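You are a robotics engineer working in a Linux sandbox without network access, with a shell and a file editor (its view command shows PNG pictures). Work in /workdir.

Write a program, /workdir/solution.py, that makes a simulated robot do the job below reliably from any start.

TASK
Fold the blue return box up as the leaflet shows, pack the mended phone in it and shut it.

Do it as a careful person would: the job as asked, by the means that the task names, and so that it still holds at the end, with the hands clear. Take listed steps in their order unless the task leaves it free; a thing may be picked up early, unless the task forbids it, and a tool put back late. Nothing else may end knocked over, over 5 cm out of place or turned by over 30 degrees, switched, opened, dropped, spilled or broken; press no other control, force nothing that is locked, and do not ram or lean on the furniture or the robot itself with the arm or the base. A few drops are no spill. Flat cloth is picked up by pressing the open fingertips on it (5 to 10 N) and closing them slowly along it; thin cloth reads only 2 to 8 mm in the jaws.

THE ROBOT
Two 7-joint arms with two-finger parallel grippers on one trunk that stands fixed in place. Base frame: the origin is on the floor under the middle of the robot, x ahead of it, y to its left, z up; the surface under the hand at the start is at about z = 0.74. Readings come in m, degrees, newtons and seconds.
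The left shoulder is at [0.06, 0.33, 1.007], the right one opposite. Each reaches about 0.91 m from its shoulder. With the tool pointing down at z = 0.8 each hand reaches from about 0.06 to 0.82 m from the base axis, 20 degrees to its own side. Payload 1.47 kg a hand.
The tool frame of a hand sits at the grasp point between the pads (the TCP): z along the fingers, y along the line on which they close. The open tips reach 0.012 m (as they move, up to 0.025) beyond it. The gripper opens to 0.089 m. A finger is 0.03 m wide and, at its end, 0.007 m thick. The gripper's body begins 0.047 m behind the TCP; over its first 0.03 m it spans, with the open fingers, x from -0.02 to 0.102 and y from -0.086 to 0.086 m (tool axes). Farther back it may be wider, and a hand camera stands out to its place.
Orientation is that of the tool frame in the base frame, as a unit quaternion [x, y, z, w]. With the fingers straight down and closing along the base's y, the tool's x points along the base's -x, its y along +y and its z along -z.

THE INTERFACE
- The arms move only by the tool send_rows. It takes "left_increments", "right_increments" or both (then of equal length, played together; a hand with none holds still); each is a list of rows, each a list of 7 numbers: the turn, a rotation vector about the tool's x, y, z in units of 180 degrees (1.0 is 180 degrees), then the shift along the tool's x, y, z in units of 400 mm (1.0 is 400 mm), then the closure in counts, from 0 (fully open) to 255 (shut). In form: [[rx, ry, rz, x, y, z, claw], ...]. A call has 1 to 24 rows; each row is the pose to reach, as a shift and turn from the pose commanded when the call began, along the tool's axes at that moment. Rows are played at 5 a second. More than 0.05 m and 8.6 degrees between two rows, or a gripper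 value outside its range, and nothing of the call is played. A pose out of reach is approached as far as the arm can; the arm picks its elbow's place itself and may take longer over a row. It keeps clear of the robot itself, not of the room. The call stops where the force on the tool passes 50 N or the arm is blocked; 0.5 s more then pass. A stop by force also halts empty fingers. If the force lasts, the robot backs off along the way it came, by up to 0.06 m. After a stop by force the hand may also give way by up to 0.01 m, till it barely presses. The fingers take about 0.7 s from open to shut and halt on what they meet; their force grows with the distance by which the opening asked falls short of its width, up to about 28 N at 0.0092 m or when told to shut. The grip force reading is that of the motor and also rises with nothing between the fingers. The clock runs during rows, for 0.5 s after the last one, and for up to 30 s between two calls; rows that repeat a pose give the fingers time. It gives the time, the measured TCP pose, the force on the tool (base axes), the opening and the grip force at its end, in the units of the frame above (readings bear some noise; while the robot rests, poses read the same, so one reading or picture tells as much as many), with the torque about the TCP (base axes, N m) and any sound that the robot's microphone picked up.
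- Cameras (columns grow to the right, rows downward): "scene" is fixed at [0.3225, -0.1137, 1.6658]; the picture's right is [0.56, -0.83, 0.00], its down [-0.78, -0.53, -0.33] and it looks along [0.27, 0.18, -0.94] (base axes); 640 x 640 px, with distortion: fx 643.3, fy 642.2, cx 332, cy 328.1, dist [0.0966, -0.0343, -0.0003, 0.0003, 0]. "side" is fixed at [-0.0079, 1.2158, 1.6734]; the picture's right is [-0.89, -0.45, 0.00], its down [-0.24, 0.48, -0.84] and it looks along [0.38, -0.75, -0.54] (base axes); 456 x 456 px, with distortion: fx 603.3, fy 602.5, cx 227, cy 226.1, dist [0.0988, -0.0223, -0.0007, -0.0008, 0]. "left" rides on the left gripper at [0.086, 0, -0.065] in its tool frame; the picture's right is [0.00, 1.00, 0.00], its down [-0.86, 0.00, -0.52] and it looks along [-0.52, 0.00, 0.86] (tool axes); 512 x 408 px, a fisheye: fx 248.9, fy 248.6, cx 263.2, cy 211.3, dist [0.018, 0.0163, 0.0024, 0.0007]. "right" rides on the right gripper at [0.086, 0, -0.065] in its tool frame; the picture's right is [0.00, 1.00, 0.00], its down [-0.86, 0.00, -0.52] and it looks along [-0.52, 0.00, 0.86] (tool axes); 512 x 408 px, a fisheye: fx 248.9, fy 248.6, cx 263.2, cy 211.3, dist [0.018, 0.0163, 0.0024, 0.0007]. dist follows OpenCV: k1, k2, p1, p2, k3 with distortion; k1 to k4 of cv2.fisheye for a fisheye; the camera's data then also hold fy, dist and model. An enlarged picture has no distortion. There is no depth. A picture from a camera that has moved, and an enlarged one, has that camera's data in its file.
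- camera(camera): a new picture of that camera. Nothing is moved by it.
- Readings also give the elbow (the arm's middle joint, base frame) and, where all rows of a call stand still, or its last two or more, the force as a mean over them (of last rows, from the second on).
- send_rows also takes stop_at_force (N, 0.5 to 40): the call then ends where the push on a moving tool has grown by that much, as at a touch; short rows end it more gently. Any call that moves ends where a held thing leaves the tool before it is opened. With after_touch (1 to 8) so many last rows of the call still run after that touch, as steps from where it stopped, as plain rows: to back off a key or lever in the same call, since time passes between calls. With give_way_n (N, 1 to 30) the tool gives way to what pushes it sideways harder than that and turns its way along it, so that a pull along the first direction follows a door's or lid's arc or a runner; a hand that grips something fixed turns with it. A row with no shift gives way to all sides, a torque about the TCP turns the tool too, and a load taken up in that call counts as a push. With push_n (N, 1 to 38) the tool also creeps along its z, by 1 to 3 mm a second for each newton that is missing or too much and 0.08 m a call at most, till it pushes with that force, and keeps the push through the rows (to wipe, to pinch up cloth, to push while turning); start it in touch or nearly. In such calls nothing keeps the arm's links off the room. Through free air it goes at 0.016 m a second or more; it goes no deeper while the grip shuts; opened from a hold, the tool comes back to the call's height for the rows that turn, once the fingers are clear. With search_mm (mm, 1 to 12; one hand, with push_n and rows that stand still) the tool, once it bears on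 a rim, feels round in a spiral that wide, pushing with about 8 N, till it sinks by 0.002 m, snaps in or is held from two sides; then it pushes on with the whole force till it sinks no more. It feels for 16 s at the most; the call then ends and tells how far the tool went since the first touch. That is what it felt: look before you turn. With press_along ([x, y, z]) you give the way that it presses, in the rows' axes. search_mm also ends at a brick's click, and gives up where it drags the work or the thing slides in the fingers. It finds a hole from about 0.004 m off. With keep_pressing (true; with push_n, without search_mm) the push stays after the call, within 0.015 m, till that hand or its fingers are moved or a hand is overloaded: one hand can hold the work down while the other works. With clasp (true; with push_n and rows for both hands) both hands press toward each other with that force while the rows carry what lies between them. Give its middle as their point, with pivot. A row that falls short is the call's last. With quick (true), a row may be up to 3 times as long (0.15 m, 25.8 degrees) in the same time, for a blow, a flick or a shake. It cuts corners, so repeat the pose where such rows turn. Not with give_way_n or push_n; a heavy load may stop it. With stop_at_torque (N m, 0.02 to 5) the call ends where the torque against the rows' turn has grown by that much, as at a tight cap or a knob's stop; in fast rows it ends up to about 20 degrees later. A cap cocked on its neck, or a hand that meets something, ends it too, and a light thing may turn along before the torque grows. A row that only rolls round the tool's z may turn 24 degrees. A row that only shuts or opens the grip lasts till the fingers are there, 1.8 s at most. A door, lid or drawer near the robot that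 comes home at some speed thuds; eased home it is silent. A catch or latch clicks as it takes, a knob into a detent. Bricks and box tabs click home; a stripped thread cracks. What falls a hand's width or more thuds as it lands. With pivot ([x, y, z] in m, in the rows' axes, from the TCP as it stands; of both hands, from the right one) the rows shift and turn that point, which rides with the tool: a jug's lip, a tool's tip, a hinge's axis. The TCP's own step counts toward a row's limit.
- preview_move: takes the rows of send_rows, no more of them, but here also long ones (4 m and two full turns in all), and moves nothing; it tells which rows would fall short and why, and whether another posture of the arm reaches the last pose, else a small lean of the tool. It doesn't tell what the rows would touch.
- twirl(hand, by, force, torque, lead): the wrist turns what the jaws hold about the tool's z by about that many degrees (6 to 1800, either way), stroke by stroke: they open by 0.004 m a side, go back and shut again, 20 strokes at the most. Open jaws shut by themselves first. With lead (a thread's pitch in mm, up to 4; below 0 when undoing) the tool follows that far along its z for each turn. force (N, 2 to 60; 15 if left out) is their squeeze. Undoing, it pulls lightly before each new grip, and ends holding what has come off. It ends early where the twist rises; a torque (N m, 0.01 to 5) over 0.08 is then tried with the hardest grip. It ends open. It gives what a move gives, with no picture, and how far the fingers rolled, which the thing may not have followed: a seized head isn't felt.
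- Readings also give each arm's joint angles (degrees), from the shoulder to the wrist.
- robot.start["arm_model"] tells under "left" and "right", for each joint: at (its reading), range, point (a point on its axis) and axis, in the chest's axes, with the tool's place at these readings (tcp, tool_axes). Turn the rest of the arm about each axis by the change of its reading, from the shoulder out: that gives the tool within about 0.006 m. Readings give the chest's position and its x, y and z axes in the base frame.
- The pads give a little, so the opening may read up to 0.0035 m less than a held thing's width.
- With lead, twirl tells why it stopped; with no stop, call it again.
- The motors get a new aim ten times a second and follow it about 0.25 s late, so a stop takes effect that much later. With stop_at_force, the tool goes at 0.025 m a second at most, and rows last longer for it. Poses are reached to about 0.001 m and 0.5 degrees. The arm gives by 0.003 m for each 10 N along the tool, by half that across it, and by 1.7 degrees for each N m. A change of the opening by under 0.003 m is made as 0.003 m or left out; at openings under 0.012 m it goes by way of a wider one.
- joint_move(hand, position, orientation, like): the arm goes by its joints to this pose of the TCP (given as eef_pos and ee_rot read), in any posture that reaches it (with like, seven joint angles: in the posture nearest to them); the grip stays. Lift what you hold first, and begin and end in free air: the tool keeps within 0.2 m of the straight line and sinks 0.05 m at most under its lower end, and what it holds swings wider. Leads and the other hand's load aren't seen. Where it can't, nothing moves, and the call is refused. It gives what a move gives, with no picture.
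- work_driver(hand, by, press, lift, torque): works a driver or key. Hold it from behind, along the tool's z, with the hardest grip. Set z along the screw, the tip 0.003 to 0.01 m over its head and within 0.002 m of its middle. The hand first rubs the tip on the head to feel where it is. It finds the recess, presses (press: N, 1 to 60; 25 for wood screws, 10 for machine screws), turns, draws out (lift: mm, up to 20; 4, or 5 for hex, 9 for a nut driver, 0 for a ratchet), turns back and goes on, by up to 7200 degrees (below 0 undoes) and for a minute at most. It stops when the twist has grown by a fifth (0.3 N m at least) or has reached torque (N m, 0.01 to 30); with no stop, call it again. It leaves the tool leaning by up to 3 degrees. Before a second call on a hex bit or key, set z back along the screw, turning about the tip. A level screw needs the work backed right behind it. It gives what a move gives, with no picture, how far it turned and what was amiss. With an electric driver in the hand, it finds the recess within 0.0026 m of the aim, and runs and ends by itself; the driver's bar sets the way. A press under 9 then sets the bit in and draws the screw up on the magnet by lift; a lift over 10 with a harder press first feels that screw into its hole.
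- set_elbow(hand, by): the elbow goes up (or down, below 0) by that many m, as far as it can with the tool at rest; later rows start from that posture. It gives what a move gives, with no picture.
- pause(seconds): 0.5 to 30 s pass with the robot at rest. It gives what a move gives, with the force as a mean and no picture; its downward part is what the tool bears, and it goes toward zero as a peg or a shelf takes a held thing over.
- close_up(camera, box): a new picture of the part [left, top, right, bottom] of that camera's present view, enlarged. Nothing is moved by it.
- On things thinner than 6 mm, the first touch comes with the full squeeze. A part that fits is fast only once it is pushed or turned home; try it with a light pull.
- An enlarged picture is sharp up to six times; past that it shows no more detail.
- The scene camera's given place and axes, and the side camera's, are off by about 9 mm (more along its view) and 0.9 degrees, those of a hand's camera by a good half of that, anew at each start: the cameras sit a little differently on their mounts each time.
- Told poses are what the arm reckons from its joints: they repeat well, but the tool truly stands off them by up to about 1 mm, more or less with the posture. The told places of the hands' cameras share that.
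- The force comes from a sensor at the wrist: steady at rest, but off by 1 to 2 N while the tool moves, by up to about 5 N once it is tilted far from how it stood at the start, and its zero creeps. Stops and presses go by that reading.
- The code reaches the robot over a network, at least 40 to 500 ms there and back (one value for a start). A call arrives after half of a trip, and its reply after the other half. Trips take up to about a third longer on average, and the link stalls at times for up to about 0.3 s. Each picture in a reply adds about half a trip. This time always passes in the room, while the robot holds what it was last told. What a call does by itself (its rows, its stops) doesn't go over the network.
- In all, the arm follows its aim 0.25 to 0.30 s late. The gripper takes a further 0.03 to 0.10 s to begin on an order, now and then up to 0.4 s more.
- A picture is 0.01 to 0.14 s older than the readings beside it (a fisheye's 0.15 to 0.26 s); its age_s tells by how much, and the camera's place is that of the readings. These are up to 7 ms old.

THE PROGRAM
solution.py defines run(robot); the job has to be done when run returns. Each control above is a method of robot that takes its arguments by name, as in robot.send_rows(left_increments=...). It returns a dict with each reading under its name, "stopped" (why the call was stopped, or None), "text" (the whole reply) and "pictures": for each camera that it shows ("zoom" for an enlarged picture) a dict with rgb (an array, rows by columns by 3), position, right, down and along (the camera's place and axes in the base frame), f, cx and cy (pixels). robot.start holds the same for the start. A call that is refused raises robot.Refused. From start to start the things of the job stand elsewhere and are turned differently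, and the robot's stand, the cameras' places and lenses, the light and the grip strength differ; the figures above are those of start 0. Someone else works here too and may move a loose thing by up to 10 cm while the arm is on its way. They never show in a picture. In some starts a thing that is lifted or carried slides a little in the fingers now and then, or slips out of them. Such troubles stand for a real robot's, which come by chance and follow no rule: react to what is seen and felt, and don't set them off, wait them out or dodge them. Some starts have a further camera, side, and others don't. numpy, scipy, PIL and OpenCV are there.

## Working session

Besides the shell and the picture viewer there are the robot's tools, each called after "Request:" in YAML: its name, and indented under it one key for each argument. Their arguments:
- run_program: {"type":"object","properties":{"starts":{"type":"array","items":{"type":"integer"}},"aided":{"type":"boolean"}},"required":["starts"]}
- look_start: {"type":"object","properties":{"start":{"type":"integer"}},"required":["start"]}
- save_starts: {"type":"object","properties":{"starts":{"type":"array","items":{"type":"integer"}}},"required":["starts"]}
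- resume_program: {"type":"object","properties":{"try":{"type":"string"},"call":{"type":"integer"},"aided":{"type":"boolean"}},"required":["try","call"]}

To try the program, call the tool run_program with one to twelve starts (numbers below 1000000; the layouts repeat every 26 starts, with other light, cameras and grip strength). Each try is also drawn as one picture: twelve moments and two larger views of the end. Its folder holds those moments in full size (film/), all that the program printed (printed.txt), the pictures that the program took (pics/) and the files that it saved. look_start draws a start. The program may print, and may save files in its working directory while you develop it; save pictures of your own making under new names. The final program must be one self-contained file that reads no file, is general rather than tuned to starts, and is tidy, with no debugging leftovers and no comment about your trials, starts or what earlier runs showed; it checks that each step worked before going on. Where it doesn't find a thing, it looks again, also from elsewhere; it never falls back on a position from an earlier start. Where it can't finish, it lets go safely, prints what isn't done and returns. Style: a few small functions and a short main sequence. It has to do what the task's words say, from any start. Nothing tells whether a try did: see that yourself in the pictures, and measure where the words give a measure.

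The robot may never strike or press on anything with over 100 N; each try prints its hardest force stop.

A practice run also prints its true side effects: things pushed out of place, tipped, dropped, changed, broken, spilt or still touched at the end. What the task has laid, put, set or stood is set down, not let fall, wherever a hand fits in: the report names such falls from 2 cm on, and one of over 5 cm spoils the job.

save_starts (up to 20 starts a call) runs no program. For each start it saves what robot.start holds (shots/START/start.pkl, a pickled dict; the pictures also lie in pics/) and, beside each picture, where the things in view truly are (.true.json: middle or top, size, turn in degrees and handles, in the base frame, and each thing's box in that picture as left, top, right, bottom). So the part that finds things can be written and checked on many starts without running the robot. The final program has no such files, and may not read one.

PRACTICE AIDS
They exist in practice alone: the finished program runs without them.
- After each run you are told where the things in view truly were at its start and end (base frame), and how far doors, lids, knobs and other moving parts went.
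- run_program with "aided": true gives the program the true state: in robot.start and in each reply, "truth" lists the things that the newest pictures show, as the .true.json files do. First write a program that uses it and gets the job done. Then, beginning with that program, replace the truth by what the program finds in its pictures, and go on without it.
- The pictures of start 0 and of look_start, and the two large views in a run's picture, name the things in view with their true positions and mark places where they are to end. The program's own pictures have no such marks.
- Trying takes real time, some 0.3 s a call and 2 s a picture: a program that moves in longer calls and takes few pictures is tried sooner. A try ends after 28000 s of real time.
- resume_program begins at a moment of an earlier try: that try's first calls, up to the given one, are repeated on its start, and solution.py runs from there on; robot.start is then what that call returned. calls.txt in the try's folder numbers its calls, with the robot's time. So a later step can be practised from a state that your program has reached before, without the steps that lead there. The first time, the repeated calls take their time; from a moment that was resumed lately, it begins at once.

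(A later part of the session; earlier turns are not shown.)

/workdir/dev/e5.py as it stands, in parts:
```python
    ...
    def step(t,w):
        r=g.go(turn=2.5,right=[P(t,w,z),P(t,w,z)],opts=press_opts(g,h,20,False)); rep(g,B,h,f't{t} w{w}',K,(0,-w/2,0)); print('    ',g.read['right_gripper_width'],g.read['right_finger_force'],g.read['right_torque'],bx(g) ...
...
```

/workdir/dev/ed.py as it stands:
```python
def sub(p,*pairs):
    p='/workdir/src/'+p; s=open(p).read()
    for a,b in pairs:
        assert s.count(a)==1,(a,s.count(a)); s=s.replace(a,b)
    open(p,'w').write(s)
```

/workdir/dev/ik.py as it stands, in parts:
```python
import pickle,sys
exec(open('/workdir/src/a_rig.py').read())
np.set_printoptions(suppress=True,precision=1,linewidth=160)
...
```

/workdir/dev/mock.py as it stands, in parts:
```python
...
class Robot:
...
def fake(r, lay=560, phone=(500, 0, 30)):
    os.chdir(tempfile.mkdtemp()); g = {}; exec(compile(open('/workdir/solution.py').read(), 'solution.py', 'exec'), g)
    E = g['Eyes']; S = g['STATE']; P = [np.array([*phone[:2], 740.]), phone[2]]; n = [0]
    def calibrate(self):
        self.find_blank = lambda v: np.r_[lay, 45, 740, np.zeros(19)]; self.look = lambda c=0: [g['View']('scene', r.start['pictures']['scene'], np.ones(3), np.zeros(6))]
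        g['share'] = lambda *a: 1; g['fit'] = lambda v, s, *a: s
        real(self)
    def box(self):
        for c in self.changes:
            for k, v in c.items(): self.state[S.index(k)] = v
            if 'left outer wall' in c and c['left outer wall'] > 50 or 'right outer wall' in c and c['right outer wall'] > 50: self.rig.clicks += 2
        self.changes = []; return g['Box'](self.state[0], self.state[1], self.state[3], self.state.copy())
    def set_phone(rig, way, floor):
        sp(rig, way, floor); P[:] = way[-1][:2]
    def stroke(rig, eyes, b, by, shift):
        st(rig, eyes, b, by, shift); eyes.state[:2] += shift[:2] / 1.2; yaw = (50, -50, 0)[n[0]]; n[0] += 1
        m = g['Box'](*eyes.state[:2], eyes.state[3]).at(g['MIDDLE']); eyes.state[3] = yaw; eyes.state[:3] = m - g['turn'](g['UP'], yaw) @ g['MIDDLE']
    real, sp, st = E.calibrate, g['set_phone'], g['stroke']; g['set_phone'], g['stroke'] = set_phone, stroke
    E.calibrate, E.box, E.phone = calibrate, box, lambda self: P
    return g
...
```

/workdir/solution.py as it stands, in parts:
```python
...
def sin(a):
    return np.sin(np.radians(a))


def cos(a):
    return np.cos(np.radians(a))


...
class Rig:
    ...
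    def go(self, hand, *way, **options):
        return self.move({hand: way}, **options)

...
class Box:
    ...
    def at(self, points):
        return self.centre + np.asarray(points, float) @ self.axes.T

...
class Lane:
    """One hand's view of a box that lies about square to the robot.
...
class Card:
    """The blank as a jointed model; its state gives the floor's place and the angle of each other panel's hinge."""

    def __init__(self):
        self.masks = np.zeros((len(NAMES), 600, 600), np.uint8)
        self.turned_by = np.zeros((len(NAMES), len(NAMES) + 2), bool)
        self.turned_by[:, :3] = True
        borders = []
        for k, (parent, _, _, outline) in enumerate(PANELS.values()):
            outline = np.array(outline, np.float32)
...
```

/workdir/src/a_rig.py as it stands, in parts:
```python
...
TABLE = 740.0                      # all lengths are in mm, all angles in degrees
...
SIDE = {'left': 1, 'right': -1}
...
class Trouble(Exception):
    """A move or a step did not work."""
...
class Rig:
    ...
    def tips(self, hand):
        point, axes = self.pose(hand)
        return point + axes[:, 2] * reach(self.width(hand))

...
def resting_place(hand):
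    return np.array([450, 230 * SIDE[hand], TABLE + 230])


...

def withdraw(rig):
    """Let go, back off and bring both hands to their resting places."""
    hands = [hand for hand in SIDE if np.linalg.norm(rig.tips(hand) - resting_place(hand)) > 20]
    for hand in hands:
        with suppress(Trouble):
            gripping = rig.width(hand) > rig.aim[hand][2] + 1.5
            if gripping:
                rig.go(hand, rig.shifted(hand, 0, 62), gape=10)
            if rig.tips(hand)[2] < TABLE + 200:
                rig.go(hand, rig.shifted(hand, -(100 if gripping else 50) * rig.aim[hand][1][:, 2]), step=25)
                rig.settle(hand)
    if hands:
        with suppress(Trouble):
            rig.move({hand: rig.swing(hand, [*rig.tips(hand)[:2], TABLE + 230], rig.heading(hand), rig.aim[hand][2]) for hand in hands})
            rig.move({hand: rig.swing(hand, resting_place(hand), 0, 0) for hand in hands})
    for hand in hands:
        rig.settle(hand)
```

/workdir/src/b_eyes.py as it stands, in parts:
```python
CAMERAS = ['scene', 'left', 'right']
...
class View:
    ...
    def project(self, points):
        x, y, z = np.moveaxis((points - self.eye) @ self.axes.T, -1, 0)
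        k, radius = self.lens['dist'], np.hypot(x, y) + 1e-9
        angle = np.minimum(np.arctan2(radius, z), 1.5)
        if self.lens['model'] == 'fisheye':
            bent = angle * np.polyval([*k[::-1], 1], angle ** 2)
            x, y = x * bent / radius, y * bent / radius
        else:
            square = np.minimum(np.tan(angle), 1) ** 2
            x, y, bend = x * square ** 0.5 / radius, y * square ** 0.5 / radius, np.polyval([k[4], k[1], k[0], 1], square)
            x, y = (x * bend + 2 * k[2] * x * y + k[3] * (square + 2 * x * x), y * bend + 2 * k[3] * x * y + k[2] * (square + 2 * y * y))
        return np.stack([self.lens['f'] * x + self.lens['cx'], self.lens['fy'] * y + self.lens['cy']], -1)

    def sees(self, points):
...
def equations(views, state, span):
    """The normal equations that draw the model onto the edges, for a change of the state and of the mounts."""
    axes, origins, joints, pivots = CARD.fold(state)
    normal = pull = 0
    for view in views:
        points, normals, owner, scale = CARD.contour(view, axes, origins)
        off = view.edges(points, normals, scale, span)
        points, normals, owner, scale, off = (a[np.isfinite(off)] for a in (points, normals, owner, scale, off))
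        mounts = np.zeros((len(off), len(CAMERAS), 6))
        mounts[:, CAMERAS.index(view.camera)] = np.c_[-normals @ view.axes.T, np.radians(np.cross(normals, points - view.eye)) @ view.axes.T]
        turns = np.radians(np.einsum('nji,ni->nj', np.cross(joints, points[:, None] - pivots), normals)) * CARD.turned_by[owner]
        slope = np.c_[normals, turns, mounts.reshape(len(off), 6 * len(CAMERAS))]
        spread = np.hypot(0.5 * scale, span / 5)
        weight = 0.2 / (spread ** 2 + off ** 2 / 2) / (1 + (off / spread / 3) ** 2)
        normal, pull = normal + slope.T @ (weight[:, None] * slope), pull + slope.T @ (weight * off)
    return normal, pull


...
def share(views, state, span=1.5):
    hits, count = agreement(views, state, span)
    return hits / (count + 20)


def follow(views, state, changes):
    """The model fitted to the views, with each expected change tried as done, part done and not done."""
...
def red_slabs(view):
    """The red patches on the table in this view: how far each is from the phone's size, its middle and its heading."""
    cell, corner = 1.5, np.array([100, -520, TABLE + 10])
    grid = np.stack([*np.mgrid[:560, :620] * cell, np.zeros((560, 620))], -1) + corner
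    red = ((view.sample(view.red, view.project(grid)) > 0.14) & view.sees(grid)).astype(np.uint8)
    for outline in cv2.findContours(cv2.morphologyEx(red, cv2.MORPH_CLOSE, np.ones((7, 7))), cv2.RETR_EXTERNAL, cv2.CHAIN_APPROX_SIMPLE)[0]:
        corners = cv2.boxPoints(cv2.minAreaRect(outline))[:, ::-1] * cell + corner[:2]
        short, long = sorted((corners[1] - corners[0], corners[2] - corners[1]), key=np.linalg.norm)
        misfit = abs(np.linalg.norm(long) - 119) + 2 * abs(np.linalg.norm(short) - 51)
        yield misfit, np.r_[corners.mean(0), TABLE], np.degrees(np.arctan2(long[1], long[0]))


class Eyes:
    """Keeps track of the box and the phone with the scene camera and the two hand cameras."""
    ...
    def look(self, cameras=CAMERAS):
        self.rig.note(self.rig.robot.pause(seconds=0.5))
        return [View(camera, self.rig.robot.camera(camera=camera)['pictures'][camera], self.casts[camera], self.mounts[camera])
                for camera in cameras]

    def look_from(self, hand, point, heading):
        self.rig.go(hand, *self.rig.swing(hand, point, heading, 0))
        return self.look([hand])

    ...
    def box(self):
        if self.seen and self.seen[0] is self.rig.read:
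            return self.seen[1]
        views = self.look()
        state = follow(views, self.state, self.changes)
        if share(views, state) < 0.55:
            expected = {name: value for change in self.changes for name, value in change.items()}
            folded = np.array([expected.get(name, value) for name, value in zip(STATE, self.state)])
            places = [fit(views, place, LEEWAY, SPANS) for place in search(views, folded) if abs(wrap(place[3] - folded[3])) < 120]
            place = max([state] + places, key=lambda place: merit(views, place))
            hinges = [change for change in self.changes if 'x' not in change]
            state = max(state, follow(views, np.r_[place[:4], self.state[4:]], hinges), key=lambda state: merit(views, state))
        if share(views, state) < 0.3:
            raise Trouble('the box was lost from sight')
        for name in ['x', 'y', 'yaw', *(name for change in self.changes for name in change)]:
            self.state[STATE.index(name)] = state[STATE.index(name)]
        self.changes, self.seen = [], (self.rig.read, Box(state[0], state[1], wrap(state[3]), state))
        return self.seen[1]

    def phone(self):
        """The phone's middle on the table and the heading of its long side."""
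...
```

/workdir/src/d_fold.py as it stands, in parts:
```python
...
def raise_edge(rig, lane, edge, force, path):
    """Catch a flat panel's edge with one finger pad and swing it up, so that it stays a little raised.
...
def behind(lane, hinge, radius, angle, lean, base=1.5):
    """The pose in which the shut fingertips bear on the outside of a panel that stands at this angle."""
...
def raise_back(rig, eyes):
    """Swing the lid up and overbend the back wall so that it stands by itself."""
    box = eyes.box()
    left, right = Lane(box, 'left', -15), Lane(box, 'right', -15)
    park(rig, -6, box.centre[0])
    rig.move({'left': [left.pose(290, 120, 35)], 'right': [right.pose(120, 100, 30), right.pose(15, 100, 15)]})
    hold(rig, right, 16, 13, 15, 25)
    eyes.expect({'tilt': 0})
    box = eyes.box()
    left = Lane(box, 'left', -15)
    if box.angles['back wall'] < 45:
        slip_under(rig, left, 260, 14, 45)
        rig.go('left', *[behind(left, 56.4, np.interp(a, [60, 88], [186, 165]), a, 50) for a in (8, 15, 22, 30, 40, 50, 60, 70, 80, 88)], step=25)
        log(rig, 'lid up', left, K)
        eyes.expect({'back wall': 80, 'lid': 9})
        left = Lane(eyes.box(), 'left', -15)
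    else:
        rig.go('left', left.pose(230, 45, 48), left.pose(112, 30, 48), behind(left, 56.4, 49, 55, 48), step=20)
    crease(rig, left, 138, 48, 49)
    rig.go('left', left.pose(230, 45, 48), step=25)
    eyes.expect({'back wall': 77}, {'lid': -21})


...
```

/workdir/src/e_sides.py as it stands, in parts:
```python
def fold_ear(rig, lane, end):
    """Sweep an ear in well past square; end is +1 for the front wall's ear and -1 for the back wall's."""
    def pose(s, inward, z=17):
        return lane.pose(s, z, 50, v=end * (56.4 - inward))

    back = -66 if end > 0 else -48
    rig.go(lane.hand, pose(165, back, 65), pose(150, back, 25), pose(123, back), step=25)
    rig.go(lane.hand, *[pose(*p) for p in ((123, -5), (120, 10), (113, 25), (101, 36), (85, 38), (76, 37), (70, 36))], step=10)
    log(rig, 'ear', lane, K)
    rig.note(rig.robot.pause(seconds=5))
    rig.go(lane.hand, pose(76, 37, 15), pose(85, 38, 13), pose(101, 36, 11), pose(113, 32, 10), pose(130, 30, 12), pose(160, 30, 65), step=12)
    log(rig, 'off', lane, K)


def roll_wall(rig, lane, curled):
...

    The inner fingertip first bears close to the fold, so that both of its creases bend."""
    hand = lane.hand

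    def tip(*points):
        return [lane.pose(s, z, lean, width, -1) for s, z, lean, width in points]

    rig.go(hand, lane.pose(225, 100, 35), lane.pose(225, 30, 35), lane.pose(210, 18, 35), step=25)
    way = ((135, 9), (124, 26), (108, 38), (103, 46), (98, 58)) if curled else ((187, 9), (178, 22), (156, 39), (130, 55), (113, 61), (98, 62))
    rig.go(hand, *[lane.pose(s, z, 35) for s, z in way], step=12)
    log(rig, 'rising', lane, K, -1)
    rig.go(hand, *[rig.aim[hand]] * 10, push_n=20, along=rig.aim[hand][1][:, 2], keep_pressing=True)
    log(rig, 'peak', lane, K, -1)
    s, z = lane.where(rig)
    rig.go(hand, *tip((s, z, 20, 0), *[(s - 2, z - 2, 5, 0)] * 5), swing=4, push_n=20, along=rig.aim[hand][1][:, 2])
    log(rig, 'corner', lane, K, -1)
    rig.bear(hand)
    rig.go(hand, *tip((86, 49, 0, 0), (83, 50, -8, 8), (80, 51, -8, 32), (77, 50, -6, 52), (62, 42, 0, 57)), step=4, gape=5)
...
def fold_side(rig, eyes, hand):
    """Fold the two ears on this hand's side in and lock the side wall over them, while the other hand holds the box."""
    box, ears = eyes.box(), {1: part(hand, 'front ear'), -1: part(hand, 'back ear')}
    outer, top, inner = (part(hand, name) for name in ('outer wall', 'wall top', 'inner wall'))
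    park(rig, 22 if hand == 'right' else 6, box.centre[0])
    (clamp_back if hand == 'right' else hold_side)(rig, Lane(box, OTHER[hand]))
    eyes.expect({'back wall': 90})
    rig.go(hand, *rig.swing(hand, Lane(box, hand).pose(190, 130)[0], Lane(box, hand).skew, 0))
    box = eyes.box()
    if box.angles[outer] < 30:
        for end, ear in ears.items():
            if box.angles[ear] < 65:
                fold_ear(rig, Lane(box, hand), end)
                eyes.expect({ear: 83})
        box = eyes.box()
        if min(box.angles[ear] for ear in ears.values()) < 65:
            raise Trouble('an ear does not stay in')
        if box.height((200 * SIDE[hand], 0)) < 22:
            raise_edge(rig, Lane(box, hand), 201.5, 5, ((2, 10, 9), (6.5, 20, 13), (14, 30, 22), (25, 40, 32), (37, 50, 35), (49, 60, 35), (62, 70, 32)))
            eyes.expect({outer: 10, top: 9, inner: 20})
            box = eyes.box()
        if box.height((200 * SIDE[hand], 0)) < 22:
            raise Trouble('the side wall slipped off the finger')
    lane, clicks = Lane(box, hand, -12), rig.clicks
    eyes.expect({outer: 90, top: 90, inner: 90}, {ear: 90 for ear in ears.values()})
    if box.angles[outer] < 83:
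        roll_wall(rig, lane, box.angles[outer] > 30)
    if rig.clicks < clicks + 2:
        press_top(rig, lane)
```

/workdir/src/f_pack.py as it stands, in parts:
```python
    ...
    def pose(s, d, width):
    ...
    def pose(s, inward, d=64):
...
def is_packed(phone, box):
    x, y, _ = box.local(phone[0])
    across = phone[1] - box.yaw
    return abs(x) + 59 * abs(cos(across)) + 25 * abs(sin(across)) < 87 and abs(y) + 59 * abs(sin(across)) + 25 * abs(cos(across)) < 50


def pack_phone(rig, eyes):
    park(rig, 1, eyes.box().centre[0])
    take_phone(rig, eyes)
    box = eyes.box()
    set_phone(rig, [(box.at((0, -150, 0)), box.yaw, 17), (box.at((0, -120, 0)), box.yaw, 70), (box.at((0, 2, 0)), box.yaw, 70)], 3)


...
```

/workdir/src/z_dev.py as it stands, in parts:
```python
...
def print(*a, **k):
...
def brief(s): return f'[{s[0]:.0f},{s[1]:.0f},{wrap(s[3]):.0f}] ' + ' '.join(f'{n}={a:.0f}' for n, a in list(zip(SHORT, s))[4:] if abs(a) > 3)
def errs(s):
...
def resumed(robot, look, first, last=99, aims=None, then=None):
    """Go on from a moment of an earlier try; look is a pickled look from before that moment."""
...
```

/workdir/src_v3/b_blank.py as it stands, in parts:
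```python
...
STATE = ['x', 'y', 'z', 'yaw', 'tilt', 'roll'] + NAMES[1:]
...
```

```bash
cd /workdir && cp -r src src_v4 && python3 - <<'E'
import sys; sys.path.insert(0,'dev')
from ed import sub
sub('a_rig.py', ('''def withdraw(rig):
    """Let go, back off and bring both hands to their resting places."""
    hands = [hand for hand in SIDE if np.linalg.norm(rig.tips(hand) - resting_place(hand)) > 20]
''', '''def at_work(rig):
    return [hand for hand in SIDE if np.linalg.norm(rig.tips(hand) - resting_place(hand)) > 20]


def withdraw(rig):
    """Let go, back off and bring both hands to their resting places."""
    hands = at_work(rig)
'''))
sub('b_eyes.py', ('''    def box(self):
        if self.seen and self.seen[0] is self.rig.read:
            return self.seen[1]
        views = self.look()
        state = follow(views, self.state, self.changes)
''', '''    def track(self, views):
        """The state that fits these views best: near the last one, or else anywhere on the table."""
        state = follow(views, self.state, self.changes)
'''), ('''        if share(views, state) < 0.3:
            raise Trouble('the box was lost from sight')
''', '''        return state

    def box(self):
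        """The box as it is now; where it is not made out, hands that are free look at it from close by."""
        if self.seen and self.seen[0] is self.rig.read:
            return self.seen[1]
        views = self.look()
        state = self.track(views)
        if share(views, state) < 0.3 and not at_work(self.rig):
            views = self.look(['scene'])
            for hand, side in SIDE.items():
                views += self.look_from(hand, np.r_[self.state[:2], TABLE] + [0, 130 * side, 260], 0)
            withdraw(self.rig)
            state = self.track(views)
        if share(views, state) < 0.3:
            raise Trouble('the box was lost from sight')
'''))
E
cat > dev/x1.py <<'E'

def run(robot):
    def then(rig, eyes):
        eyes.box(); withdraw(rig)
        real, n = Eyes.track, [0]
        def bad(self, views):
            n[0] += 1
            return real(self, views) + (np.r_[60, 60, 0, 30, np.zeros(len(STATE) - 4)] if n[0] == 1 else 0)
        Eyes.track = bad
        b = eyes.box(); print('got', n, brief(b.state), errs(b.state))
    resumed(robot, '/workdir/runs/088_start41/look053.pkl', 99, aims={'left': 0, 'right': 50}, then=then)
E
./mk.sh && python3 dev/mock.py && ./mk.sh dev/x1.py; awk 'length > 140 {print FILENAME": "FNR": "length}' src/[a-y]_*.py
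```

```text
The box is folded and shut, with the phone in it.
mock ok 303 calls 681 s
src/b_eyes.py: 92: 141
src/d_fold.py: 117: 146
src/e_sides.py: 13: 142
src/e_sides.py: 27: 143
src/e_sides.py: 100: 153
```

Request:
resume_program:
  try: "088_start41"
  call: 479
  aided: true

```text
start 41: the program ran to its end; ended at 808 s after 22 calls; force stops 0; side effects: none; picture: runs/097_start41/film.png
truly, at the start (base frame, m): blue return box middle [0.684, 0.02, 0.741], turned 62.0 degrees; mended phone middle [0.673, -0.272, 0.748], turned 119.0 degrees; blue return box inside top [0.68, 0.022, 0.743], turned 62.0 degrees; blue return box tuck flap middle [0.477, 0.13, 0.741], turned to -0.0 degrees (shut 90.0, open 0.0); blue return box left lid wing middle [0.492, 0.003, 0.741], turned to 0.0 degrees (shut 90.0, open 0.0); blue return box lid middle [0.543, 0.095, 0.741], turned to -0.0 degrees (shut 90.0, open 0.0); blue return box right lid wing middle [0.59, 0.187, 0.741], turned to 0.0 degrees (shut 90.0, open 0.0); blue return box left back ear middle [0.558, -0.048, 0.741], turned to 0.0 degrees (shut 90.0, open 0.0); blue return box back wall middle [0.612, 0.058, 0.741], turned to -0.0 degrees (shut 90.0, open 0.0); blue return box left inner wall middle [0.601, -0.136, 0.741], turned to 0.0 degrees (shut 90.0, open 0.0); blue return box left wall top middle [0.613, -0.113, 0.741], turned to 0.0 degrees (shut 90.0, open 0.0); blue return box right back ear middle [0.67, 0.162, 0.741], turned to 0.0 degrees (shut 90.0, open 0.0); blue return box left outer wall middle [0.626, -0.088, 0.741], turned to 0.0 degrees (shut 90.0, open 0.0)
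truly, at the end (base frame, m): blue return box middle [0.562, 0.0, 0.741], turned 0.0 degrees; mended phone middle [0.567, 0.002, 0.751], turned 90.0 degrees; blue return box inside top [0.562, 0.004, 0.743], turned 0.0 degrees; blue return box tuck flap middle [0.562, 0.029, 0.911], turned to 48.2 degrees (shut 90.0, open 0.0); blue return box left lid wing middle [0.474, 0.033, 0.844], turned to 87.0 degrees (shut 90.0, open 0.0); blue return box lid middle [0.562, 0.051, 0.844], turned to 4.3 degrees (shut 90.0, open 0.0); blue return box left wall top middle [0.467, -0.001, 0.79], turned to 86.9 degrees (shut 90.0, open 0.0); blue return box front wall middle [0.563, -0.057, 0.765], turned to 90.2 degrees (shut 90.0, open 0.0); blue return box back wall middle [0.562, 0.056, 0.766], turned to 90.9 degrees (shut 90.0, open 0.0); blue return box right lid wing middle [0.65, 0.034, 0.844], turned to 87.8 degrees (shut 90.0, open 0.0); blue return box left inner wall middle [0.471, -0.001, 0.766], turned to 92.3 degrees (shut 90.0, open 0.0); blue return box left outer wall middle [0.464, -0.001, 0.766], turned to 89.4 degrees (shut 90.0, open 0.0); blue return box right wall top middle [0.657, 0.0, 0.79], turned to 87.5 degrees (shut 90.0, open 0.0); blue return box right inner wall middle [0.654, 0.0, 0.766], turned to 91.6 degrees (shut 90.0, open 0.0); blue return box right outer wall middle [0.661, 0.0, 0.766], turned to 89.4 degrees (shut 90.0, open 0.0)
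truly, parts that move: blue return box tuck flap turns from 90 (shut) to 0 (open) degrees: -0 at the start, -0 to 48.2 on the way, 48.2 at the end; blue return box left lid wing turns from 90 (shut) to 0 (open) degrees: 0 at the start, 0 to 87 on the way, 87 at the end; blue return box lid turns from 90 (shut) to 0 (open) degrees: -0 at the start, -0 to 4.3 on the way, 4.3 at the end; blue return box right lid wing turns from 90 (shut) to 0 (open) degrees: 0 at the start, 0 to 87.8 on the way, 87.8 at the end; blue return box left back ear turns from 90 (shut) to 0 (open) degrees: 0 at the start, 0 to 0 on the way, 0 at the end; blue return box back wall turns from 90 (shut) to 0 (open) degrees: -0 at the start, -0 to 90.9 on the way, 90.9 at the end; blue return box left inner wall turns from 90 (shut) to 0 (open) degrees: 0 at the start, 0 to 92.3 on the way, 92.3 at the end; blue return box left wall top turns from 90 (shut) to 0 (open) degrees: 0 at the start, 0 to 86.9 on the way, 86.9 at the end
```

```bash
cd /workdir && cat $(ls -d runs/* | tail -1)/log.txt | cut -c1-220
```

```text
785s LOOK0 0.68 [563,1,0] fw=89 bw=88 l=11 tf=41 lfe=90 lbe=90 low=86 lwt=88 liw=90 llw=90 rfe=90 rbe=90 row=89 rwt=89 riw=90 rlw=87 | err (0.7,0.5,0.4) l=11/4 tf=41/48 lfe=90/0 lbe=90/0 rfe=90/0
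808s LOOK1 0.48 [563,0,0] fw=89 bw=87 l=12 tf=40 lfe=90 lbe=90 low=86 lwt=88 liw=90 llw=89 rfe=90 rbe=90 row=89 rwt=89 riw=90 rlw=86 | err (0.9,0.1,0.5) l=12/4 tf=40/48 lfe=90/0 lbe=90/0 rfe=90/0
got [2] [563,0,0] fw=89 bw=87 l=12 tf=40 lfe=90 lbe=90 low=86 lwt=88 liw=90 llw=89 rfe=90 rbe=90 row=89 rwt=89 riw=90 rlw=86 | err (0.9,0.1,0.5) l=12/4 tf=40/48 lfe=90/0 lbe=90/0 rfe=90/0
```

```bash
cd /workdir && python3 - <<'E'
import sys; sys.path.insert(0,'dev')
from ed import sub
sub('b_eyes.py', ('''        mounts[:, CAMERAS.index(view.camera)] = np.c_[-normals @ view.axes.T, np.radians(np.cross(normals, points - view.eye)) @ view.axes.T]
''', '''        twist = np.radians(np.cross(normals, points - view.eye))
        mounts[:, CAMERAS.index(view.camera)] = np.c_[-normals @ view.axes.T, twist @ view.axes.T]
'''),
('''            x, y = (x * bend + 2 * k[2] * x * y + k[3] * (square + 2 * x * x), y * bend + 2 * k[3] * x * y + k[2] * (square + 2 * y * y))
''', '''            x, y = (x * bend + 2 * k[2] * x * y + k[3] * (square + 2 * x * x),
                    y * bend + 2 * k[3] * x * y + k[2] * (square + 2 * y * y))
'''),
('''    for outline in cv2.findContours(cv2.morphologyEx(red, cv2.MORPH_CLOSE, np.ones((7, 7))), cv2.RETR_EXTERNAL, cv2.CHAIN_APPROX_SIMPLE)[0]:
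''', '''    red = cv2.morphologyEx(red, cv2.MORPH_CLOSE, np.ones((7, 7)))
    for outline in cv2.findContours(red, cv2.RETR_EXTERNAL, cv2.CHAIN_APPROX_SIMPLE)[0]:
'''))
sub('d_fold.py', ('''        rig.go('left', *[behind(left, 56.4, np.interp(a, [60, 88], [186, 165]), a, 50) for a in (8, 15, 22, 30, 40, 50, 60, 70, 80, 88)], step=25)
''', '''        angles = 8, 15, 22, 30, 40, 50, 60, 70, 80, 88
        rig.go('left', *[behind(left, 56.4, np.interp(a, [60, 88], [186, 165]), a, 50) for a in angles], step=25)
'''))
sub('e_sides.py', ('''    rig.go(lane.hand, pose(76, 37, 15), pose(85, 38, 13), pose(101, 36, 11), pose(113, 32, 10), pose(130, 30, 12), pose(160, 30, 65), step=12)
''', '''    way_out = (76, 37, 15), (85, 38, 13), (101, 36, 11), (113, 32, 10), (130, 30, 12), (160, 30, 65)
    rig.go(lane.hand, *[pose(*p) for p in way_out], step=12)
'''),
('''    way = ((135, 9), (124, 26), (108, 38), (103, 46), (98, 58)) if curled else ((187, 9), (178, 22), (156, 39), (130, 55), (113, 61), (98, 62))
''', '''    way = (((135, 9), (124, 26), (108, 38), (103, 46), (98, 58)) if curled else
           ((187, 9), (178, 22), (156, 39), (130, 55), (113, 61), (98, 62)))
'''),
('''            raise_edge(rig, Lane(box, hand), 201.5, 5, ((2, 10, 9), (6.5, 20, 13), (14, 30, 22), (25, 40, 32), (37, 50, 35), (49, 60, 35), (62, 70, 32)))
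''', '''            path = (2, 10, 9), (6.5, 20, 13), (14, 30, 22), (25, 40, 32), (37, 50, 35), (49, 60, 35), (62, 70, 32)
            raise_edge(rig, Lane(box, hand), 201.5, 5, path)
'''))
sub('f_pack.py', ('''    return abs(x) + 59 * abs(cos(across)) + 25 * abs(sin(across)) < 87 and abs(y) + 59 * abs(sin(across)) + 25 * abs(cos(across)) < 50
''', '''    along, across = abs(cos(phone[1] - box.yaw)), abs(sin(phone[1] - box.yaw))
    return abs(x) + 59 * along + 25 * across < 87 and abs(y) + 59 * across + 25 * along < 50
'''), ('''    across = phone[1] - box.yaw
''', ''),
('''    set_phone(rig, [(box.at((0, -150, 0)), box.yaw, 17), (box.at((0, -120, 0)), box.yaw, 70), (box.at((0, 2, 0)), box.yaw, 70)], 3)
''', '''    set_phone(rig, [(box.at((0, y, 0)), box.yaw, z) for y, z in ((-150, 17), (-120, 70), (2, 70))], 3)
'''))
E
cat > dev/final.py <<'E'
import re, glob, os
HEAD = '''"""Fold the return box from its flat blank, pack the phone in it and shut it.

A jointed model of the blank is fitted to the pictures before and after every step. Card springs back,
so each fold is bent well past square and held for a while.
"""
'''
TITLES = dict(b_blank='The blank', b_eyes='Seeing', c_place='Moving the blank and the phone', d_fold='The front and back walls',
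              e_sides='The side walls', f_pack='The lid and the phone', y_main='The job')
out = HEAD
for f in sorted(glob.glob('/workdir/src/[a-y]_*.py')):
    s = re.sub(r'^ *log\(rig, .*\n', '', open(f).read(), flags=re.M).strip('\n') + '\n'
    t = TITLES.get(os.path.basename(f)[:-3])
    out += (f'\n\n# {t}\n\n' if t else '') + s
open('/workdir/solution.py', 'w').write(out)
E
python3 dev/final.py && python3 -m py_compile solution.py && wc -l solution.py && grep -n "log(\|\bK\b\|open(\|truth" solution.py; python3 -m pyflakes solution.py 2>&1 | head; python3 dev/mock.py 2>&1 | head -3; awk 'length > 136' solution.py | wc -l; grep -n "#" solution.py
```

```text
1148 solution.py
python3.13: No module named pyflakes
grep: log.txt: No such file or directory
The box is folded and shut, with the phone in it.
mock ok 303 calls 681 s
3
13:TABLE = 740.0                      # all lengths are in mm, all angles in degrees
18:MIDDLE = np.array([0.0, 45.0, 0.0])      # of the flat blank, in the box's frame
258:# The blank
366:# Seeing
369:BLEED = {'scene': 0.12, 'left': 0.45, 'right': 0.45}      # pixels by which the bright table eats into the dark card
633:# Moving the blank and the phone
724:# The front and back walls
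867:# The side walls
967:# The lid and the phone
1094:# The job
```

```bash
cd /workdir && cat > dev/lint.py <<'E'
import ast, builtins
t = ast.parse(open('/workdir/solution.py').read())
loads = {n.id for n in ast.walk(t) if isinstance(n, ast.Name) and isinstance(n.ctx, ast.Load)} | {n.attr for n in ast.walk(t) if isinstance(n, ast.Attribute) and isinstance(n.ctx, ast.Load)}
for f in ast.walk(t):
    if isinstance(f, (ast.FunctionDef, ast.ClassDef)) and f.name not in loads and f.name not in ('run', '__init__'): print('unused def', f.name)
    if isinstance(f, ast.FunctionDef):
        l = {n.id for n in ast.walk(f) if isinstance(n, ast.Name) and isinstance(n.ctx, ast.Load)}
        s = {n.id for n in ast.walk(f) if isinstance(n, ast.Name) and isinstance(n.ctx, ast.Store)} | {a.arg for a in f.args.args}
        if s - l - {'_', 'self'}: print(f.name, 'unused', s - l - {'_', 'self'})
for n in t.body:
    if isinstance(n, ast.Assign) and n.targets[0].id not in loads: print('unused const', n.targets[0].id)
E
python3 dev/lint.py; cp solution.py final_v1.py
```

```text
(no output)
```

Request:
run_program:
  starts: [1016,1019,1032,1036,1015,1017,1018,1020,1023,1029]

```text
start 1016: the program ran to its end; ended at 890 s after 518 calls; force stops 0; side effects: none; picture: runs/098_start1016/film.png
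truly, at the start (base frame, m): blue return box middle [0.541, 0.148, 0.741], turned -156.0 degrees; mended phone middle [0.435, -0.172, 0.748], turned 141.0 degrees; blue return box inside top [0.543, 0.144, 0.743], turned -156.0 degrees; blue return box right front ear middle [0.4, 0.171, 0.741], turned to -0.0 degrees (shut 90.0, open 0.0); blue return box front wall middle [0.508, 0.221, 0.741], turned to 0.0 degrees (shut 90.0, open 0.0); blue return box right outer wall middle [0.43, 0.097, 0.741], turned to 0.0 degrees (shut 90.0, open 0.0); blue return box right wall top middle [0.405, 0.086, 0.741], turned to 0.0 degrees (shut 90.0, open 0.0); blue return box right inner wall middle [0.38, 0.075, 0.741], turned to 0.0 degrees (shut 90.0, open 0.0); blue return box right back ear middle [0.465, 0.026, 0.741], turned to 0.0 degrees (shut 90.0, open 0.0); blue return box right lid wing middle [0.513, -0.042, 0.741], turned to 0.0 degrees (shut 90.0, open 0.0); blue return box back wall middle [0.575, 0.074, 0.741], turned to -0.0 degrees (shut 90.0, open 0.0); blue return box left front ear middle [0.617, 0.269, 0.741], turned to -0.0 degrees (shut 90.0, open 0.0); blue return box left outer wall middle [0.653, 0.198, 0.741], turned to 0.0 degrees (shut 90.0, open 0.0); blue return box left wall top middle [0.678, 0.21, 0.741], turned to 0.0 degrees (shut 90.0, open 0.0); blue return box lid middle [0.607, 0.003, 0.741], turned to -0.0 degrees (shut 90.0, open 0.0); blue return box left back ear middle [0.683, 0.125, 0.741], turned to 0.0 degrees (shut 90.0, open 0.0)
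truly, at the end (base frame, m): blue return box middle [0.506, 0.005, 0.741], turned -1.0 degrees; mended phone middle [0.509, 0.006, 0.751], turned 90.0 degrees; blue return box inside top [0.506, 0.009, 0.743], turned -1.0 degrees; blue return box back wall middle [0.506, 0.061, 0.766], turned to 91.2 degrees (shut 90.0, open 0.0); blue return box front wall middle [0.505, -0.052, 0.765], turned to 89.3 degrees (shut 90.0, open 0.0); blue return box tuck flap middle [0.505, -0.049, 0.764], turned to 88.2 degrees (shut 90.0, open 0.0); blue return box left back ear middle [0.411, 0.038, 0.764], turned to 89.5 degrees (shut 90.0, open 0.0); blue return box left wall top middle [0.41, 0.006, 0.79], turned to 85.4 degrees (shut 90.0, open 0.0); blue return box left front ear middle [0.41, -0.026, 0.765], turned to 89.5 degrees (shut 90.0, open 0.0); blue return box lid middle [0.506, 0.006, 0.787], turned to 91.2 degrees (shut 90.0, open 0.0); blue return box left lid wing middle [0.418, 0.005, 0.77], turned to 88.6 degrees (shut 90.0, open 0.0); blue return box left inner wall middle [0.414, 0.006, 0.767], turned to 93.7 degrees (shut 90.0, open 0.0); blue return box left outer wall middle [0.407, 0.006, 0.766], turned to 89.4 degrees (shut 90.0, open 0.0); blue return box right back ear middle [0.601, 0.036, 0.764], turned to 89.5 degrees (shut 90.0, open 0.0); blue return box right wall top middle [0.601, 0.004, 0.789], turned to 92.3 degrees (shut 90.0, open 0.0); blue return box right front ear middle [0.601, -0.028, 0.765], turned to 89.5 degrees (shut 90.0, open 0.0)
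truly, parts that move: blue return box right front ear turns from 90 (shut) to 0 (open) degrees: -0 at the start, -47.3 to 143.6 on the way, 89.5 at the end; blue return box front wall turns from 90 (shut) to 0 (open) degrees: 0 at the start, 0 to 151.2 on the way, 89.3 at the end; blue return box right outer wall turns from 90 (shut) to 0 (open) degrees: 0 at the start, 0 to 90.6 on the way, 89.4 at the end; blue return box right wall top turns from 90 (shut) to 0 (open) degrees: 0 at the start, 0 to 99.3 on the way, 92.3 at the end; blue return box right inner wall turns from 90 (shut) to 0 (open) degrees: 0 at the start, 0 to 109.4 on the way, 86.8 at the end; blue return box right back ear turns from 90 (shut) to 0 (open) degrees: 0 at the start, -4.6 to 142.1 on the way, 89.5 at the end; blue return box right lid wing turns from 90 (shut) to 0 (open) degrees: 0 at the start, 0 to 147.6 on the way, 88.6 at the end; blue return box back wall turns from 90 (shut) to 0 (open) degrees: -0 at the start, -0.1 to 136.7 on the way, 91.2 at the end
The box is folded and shut, with the phone in it.

start 1019: the program ran to its end; ended at 705 s after 402 calls; force stops 0; side effects: none; picture: runs/098_start1019/film.png
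truly, at the start (base frame, m): blue return box middle [0.392, -0.018, 0.741], turned -40.0 degrees; mended phone middle [0.392, -0.277, 0.748], turned -53.0 degrees; blue return box inside top [0.395, -0.015, 0.743], turned -40.0 degrees; blue return box back wall middle [0.444, 0.043, 0.741], turned to -0.0 degrees (shut 90.0, open 0.0); blue return box lid middle [0.495, 0.103, 0.741], turned to -0.0 degrees (shut 90.0, open 0.0); blue return box right back ear middle [0.534, -0.036, 0.741], turned to 0.0 degrees (shut 90.0, open 0.0); blue return box right lid wing middle [0.576, 0.037, 0.741], turned to 0.0 degrees (shut 90.0, open 0.0); blue return box right front ear middle [0.432, -0.156, 0.741], turned to -0.0 degrees (shut 90.0, open 0.0); blue return box left back ear middle [0.352, 0.119, 0.741], turned to 0.0 degrees (shut 90.0, open 0.0); blue return box left lid wing middle [0.417, 0.172, 0.741], turned to 0.0 degrees (shut 90.0, open 0.0); blue return box front wall middle [0.34, -0.08, 0.741], turned to 0.0 degrees (shut 90.0, open 0.0); blue return box tuck flap middle [0.544, 0.16, 0.741], turned to -0.0 degrees (shut 90.0, open 0.0); blue return box right outer wall middle [0.485, -0.098, 0.741], turned to 0.0 degrees (shut 90.0, open 0.0); blue return box left outer wall middle [0.299, 0.061, 0.741], turned to -0.0 degrees (shut 90.0, open 0.0); blue return box right wall top middle [0.506, -0.116, 0.741], turned to 0.0 degrees (shut 90.0, open 0.0); blue return box left wall top middle [0.278, 0.079, 0.741], turned to 0.0 degrees (shut 90.0, open 0.0)
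truly, at the end (base frame, m): blue return box middle [0.444, 0.066, 0.741], turned 87.0 degrees; mended phone middle [0.392, -0.295, 0.748], turned -90.0 degrees; blue return box inside top [0.44, 0.066, 0.743], turned 87.0 degrees; blue return box right lid wing middle [0.354, 0.175, 0.836], turned to 0.2 degrees (shut 90.0, open 0.0); blue return box tuck flap middle [0.308, 0.074, 0.898], turned to -0.3 degrees (shut 90.0, open 0.0); blue return box right back ear middle [0.39, 0.189, 0.764], turned to 0.1 degrees (shut 90.0, open 0.0); blue return box right front ear middle [0.514, 0.182, 0.764], turned to -10.5 degrees (shut 90.0, open 0.0); blue return box lid middle [0.349, 0.071, 0.835], turned to -21.6 degrees (shut 90.0, open 0.0); blue return box right inner wall middle [0.453, 0.243, 0.743], turned to -0.0 degrees (shut 90.0, open 0.0); blue return box right wall top middle [0.452, 0.216, 0.742], turned to 0.8 degrees (shut 90.0, open 0.0); blue return box right outer wall middle [0.451, 0.189, 0.742], turned to 0.9 degrees (shut 90.0, open 0.0); blue return box left inner wall middle [0.435, -0.097, 0.766], turned to 24.9 degrees (shut 90.0, open 0.0); blue return box left lid wing middle [0.343, -0.033, 0.836], turned to 0.2 degrees (shut 90.0, open 0.0); blue return box left wall top middle [0.436, -0.083, 0.744], turned to 34.6 degrees (shut 90.0, open 0.0); blue return box back wall middle [0.383, 0.07, 0.765], turned to 79.0 degrees (shut 90.0, open 0.0); blue return box front wall middle [0.503, 0.063, 0.765], turned to 83.2 degrees (shut 90.0, open 0.0)
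truly, parts that move: blue return box back wall turns from 90 (shut) to 0 (open) degrees: -0 at the start, -0 to 139 on the way, 79 at the end; blue return box lid turns from 90 (shut) to 0 (open) degrees: -0 at the start, -46.5 to 9.6 on the way, -21.6 at the end; blue return box right back ear turns from 90 (shut) to 0 (open) degrees: 0 at the start, -9.3 to 7 on the way, 0.1 at the end; blue return box right lid wing turns from 90 (shut) to 0 (open) degrees: 0 at the start, 0 to 0.3 on the way, 0.2 at the end; blue return box right front ear turns from 90 (shut) to 0 (open) degrees: -0 at the start, -24.6 to 0.2 on the way, -10.5 at the end; blue return box left back ear turns from 90 (shut) to 0 (open) degrees: 0 at the start, -9.3 to 109.1 on the way, 62.6 at the end; blue return box left lid wing turns from 90 (shut) to 0 (open) degrees: 0 at the start, 0 to 0.3 on the way, 0.2 at the end; blue return box front wall turns from 90 (shut) to 0 (open) degrees: 0 at the start, 0 to 144.9 on the way, 83.2 at the end
Not done: locking a side wall (it did not hold) and all that comes after it

start 1032: the program ran to its end; ended at 897 s after 506 calls; force stops 0; side effects: none; picture: runs/098_start1032/film.png
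truly, at the start (base frame, m): blue return box middle [0.489, -0.018, 0.741], turned 134.0 degrees; mended phone middle [0.581, -0.238, 0.748], turned 122.0 degrees; blue return box inside top [0.486, -0.021, 0.743], turned 134.0 degrees; blue return box right front ear middle [0.464, 0.123, 0.741], turned to -0.0 degrees (shut 90.0, open 0.0); blue return box right outer wall middle [0.404, 0.07, 0.741], turned to 0.0 degrees (shut 90.0, open 0.0); blue return box right wall top middle [0.385, 0.09, 0.741], turned to 0.0 degrees (shut 90.0, open 0.0); blue return box right inner wall middle [0.367, 0.11, 0.741], turned to 0.0 degrees (shut 90.0, open 0.0); blue return box front wall middle [0.547, 0.037, 0.741], turned to 0.0 degrees (shut 90.0, open 0.0); blue return box right back ear middle [0.349, 0.013, 0.741], turned to 0.0 degrees (shut 90.0, open 0.0); blue return box back wall middle [0.43, -0.074, 0.741], turned to -0.0 degrees (shut 90.0, open 0.0); blue return box left lid wing middle [0.444, -0.205, 0.741], turned to 0.0 degrees (shut 90.0, open 0.0); blue return box right lid wing middle [0.3, -0.054, 0.741], turned to 0.0 degrees (shut 90.0, open 0.0); blue return box tuck flap middle [0.319, -0.18, 0.741], turned to -0.0 degrees (shut 90.0, open 0.0); blue return box left back ear middle [0.514, -0.159, 0.741], turned to 0.0 degrees (shut 90.0, open 0.0); blue return box left front ear middle [0.629, -0.05, 0.741], turned to -0.0 degrees (shut 90.0, open 0.0); blue return box lid middle [0.373, -0.128, 0.741], turned to -0.0 degrees (shut 90.0, open 0.0)
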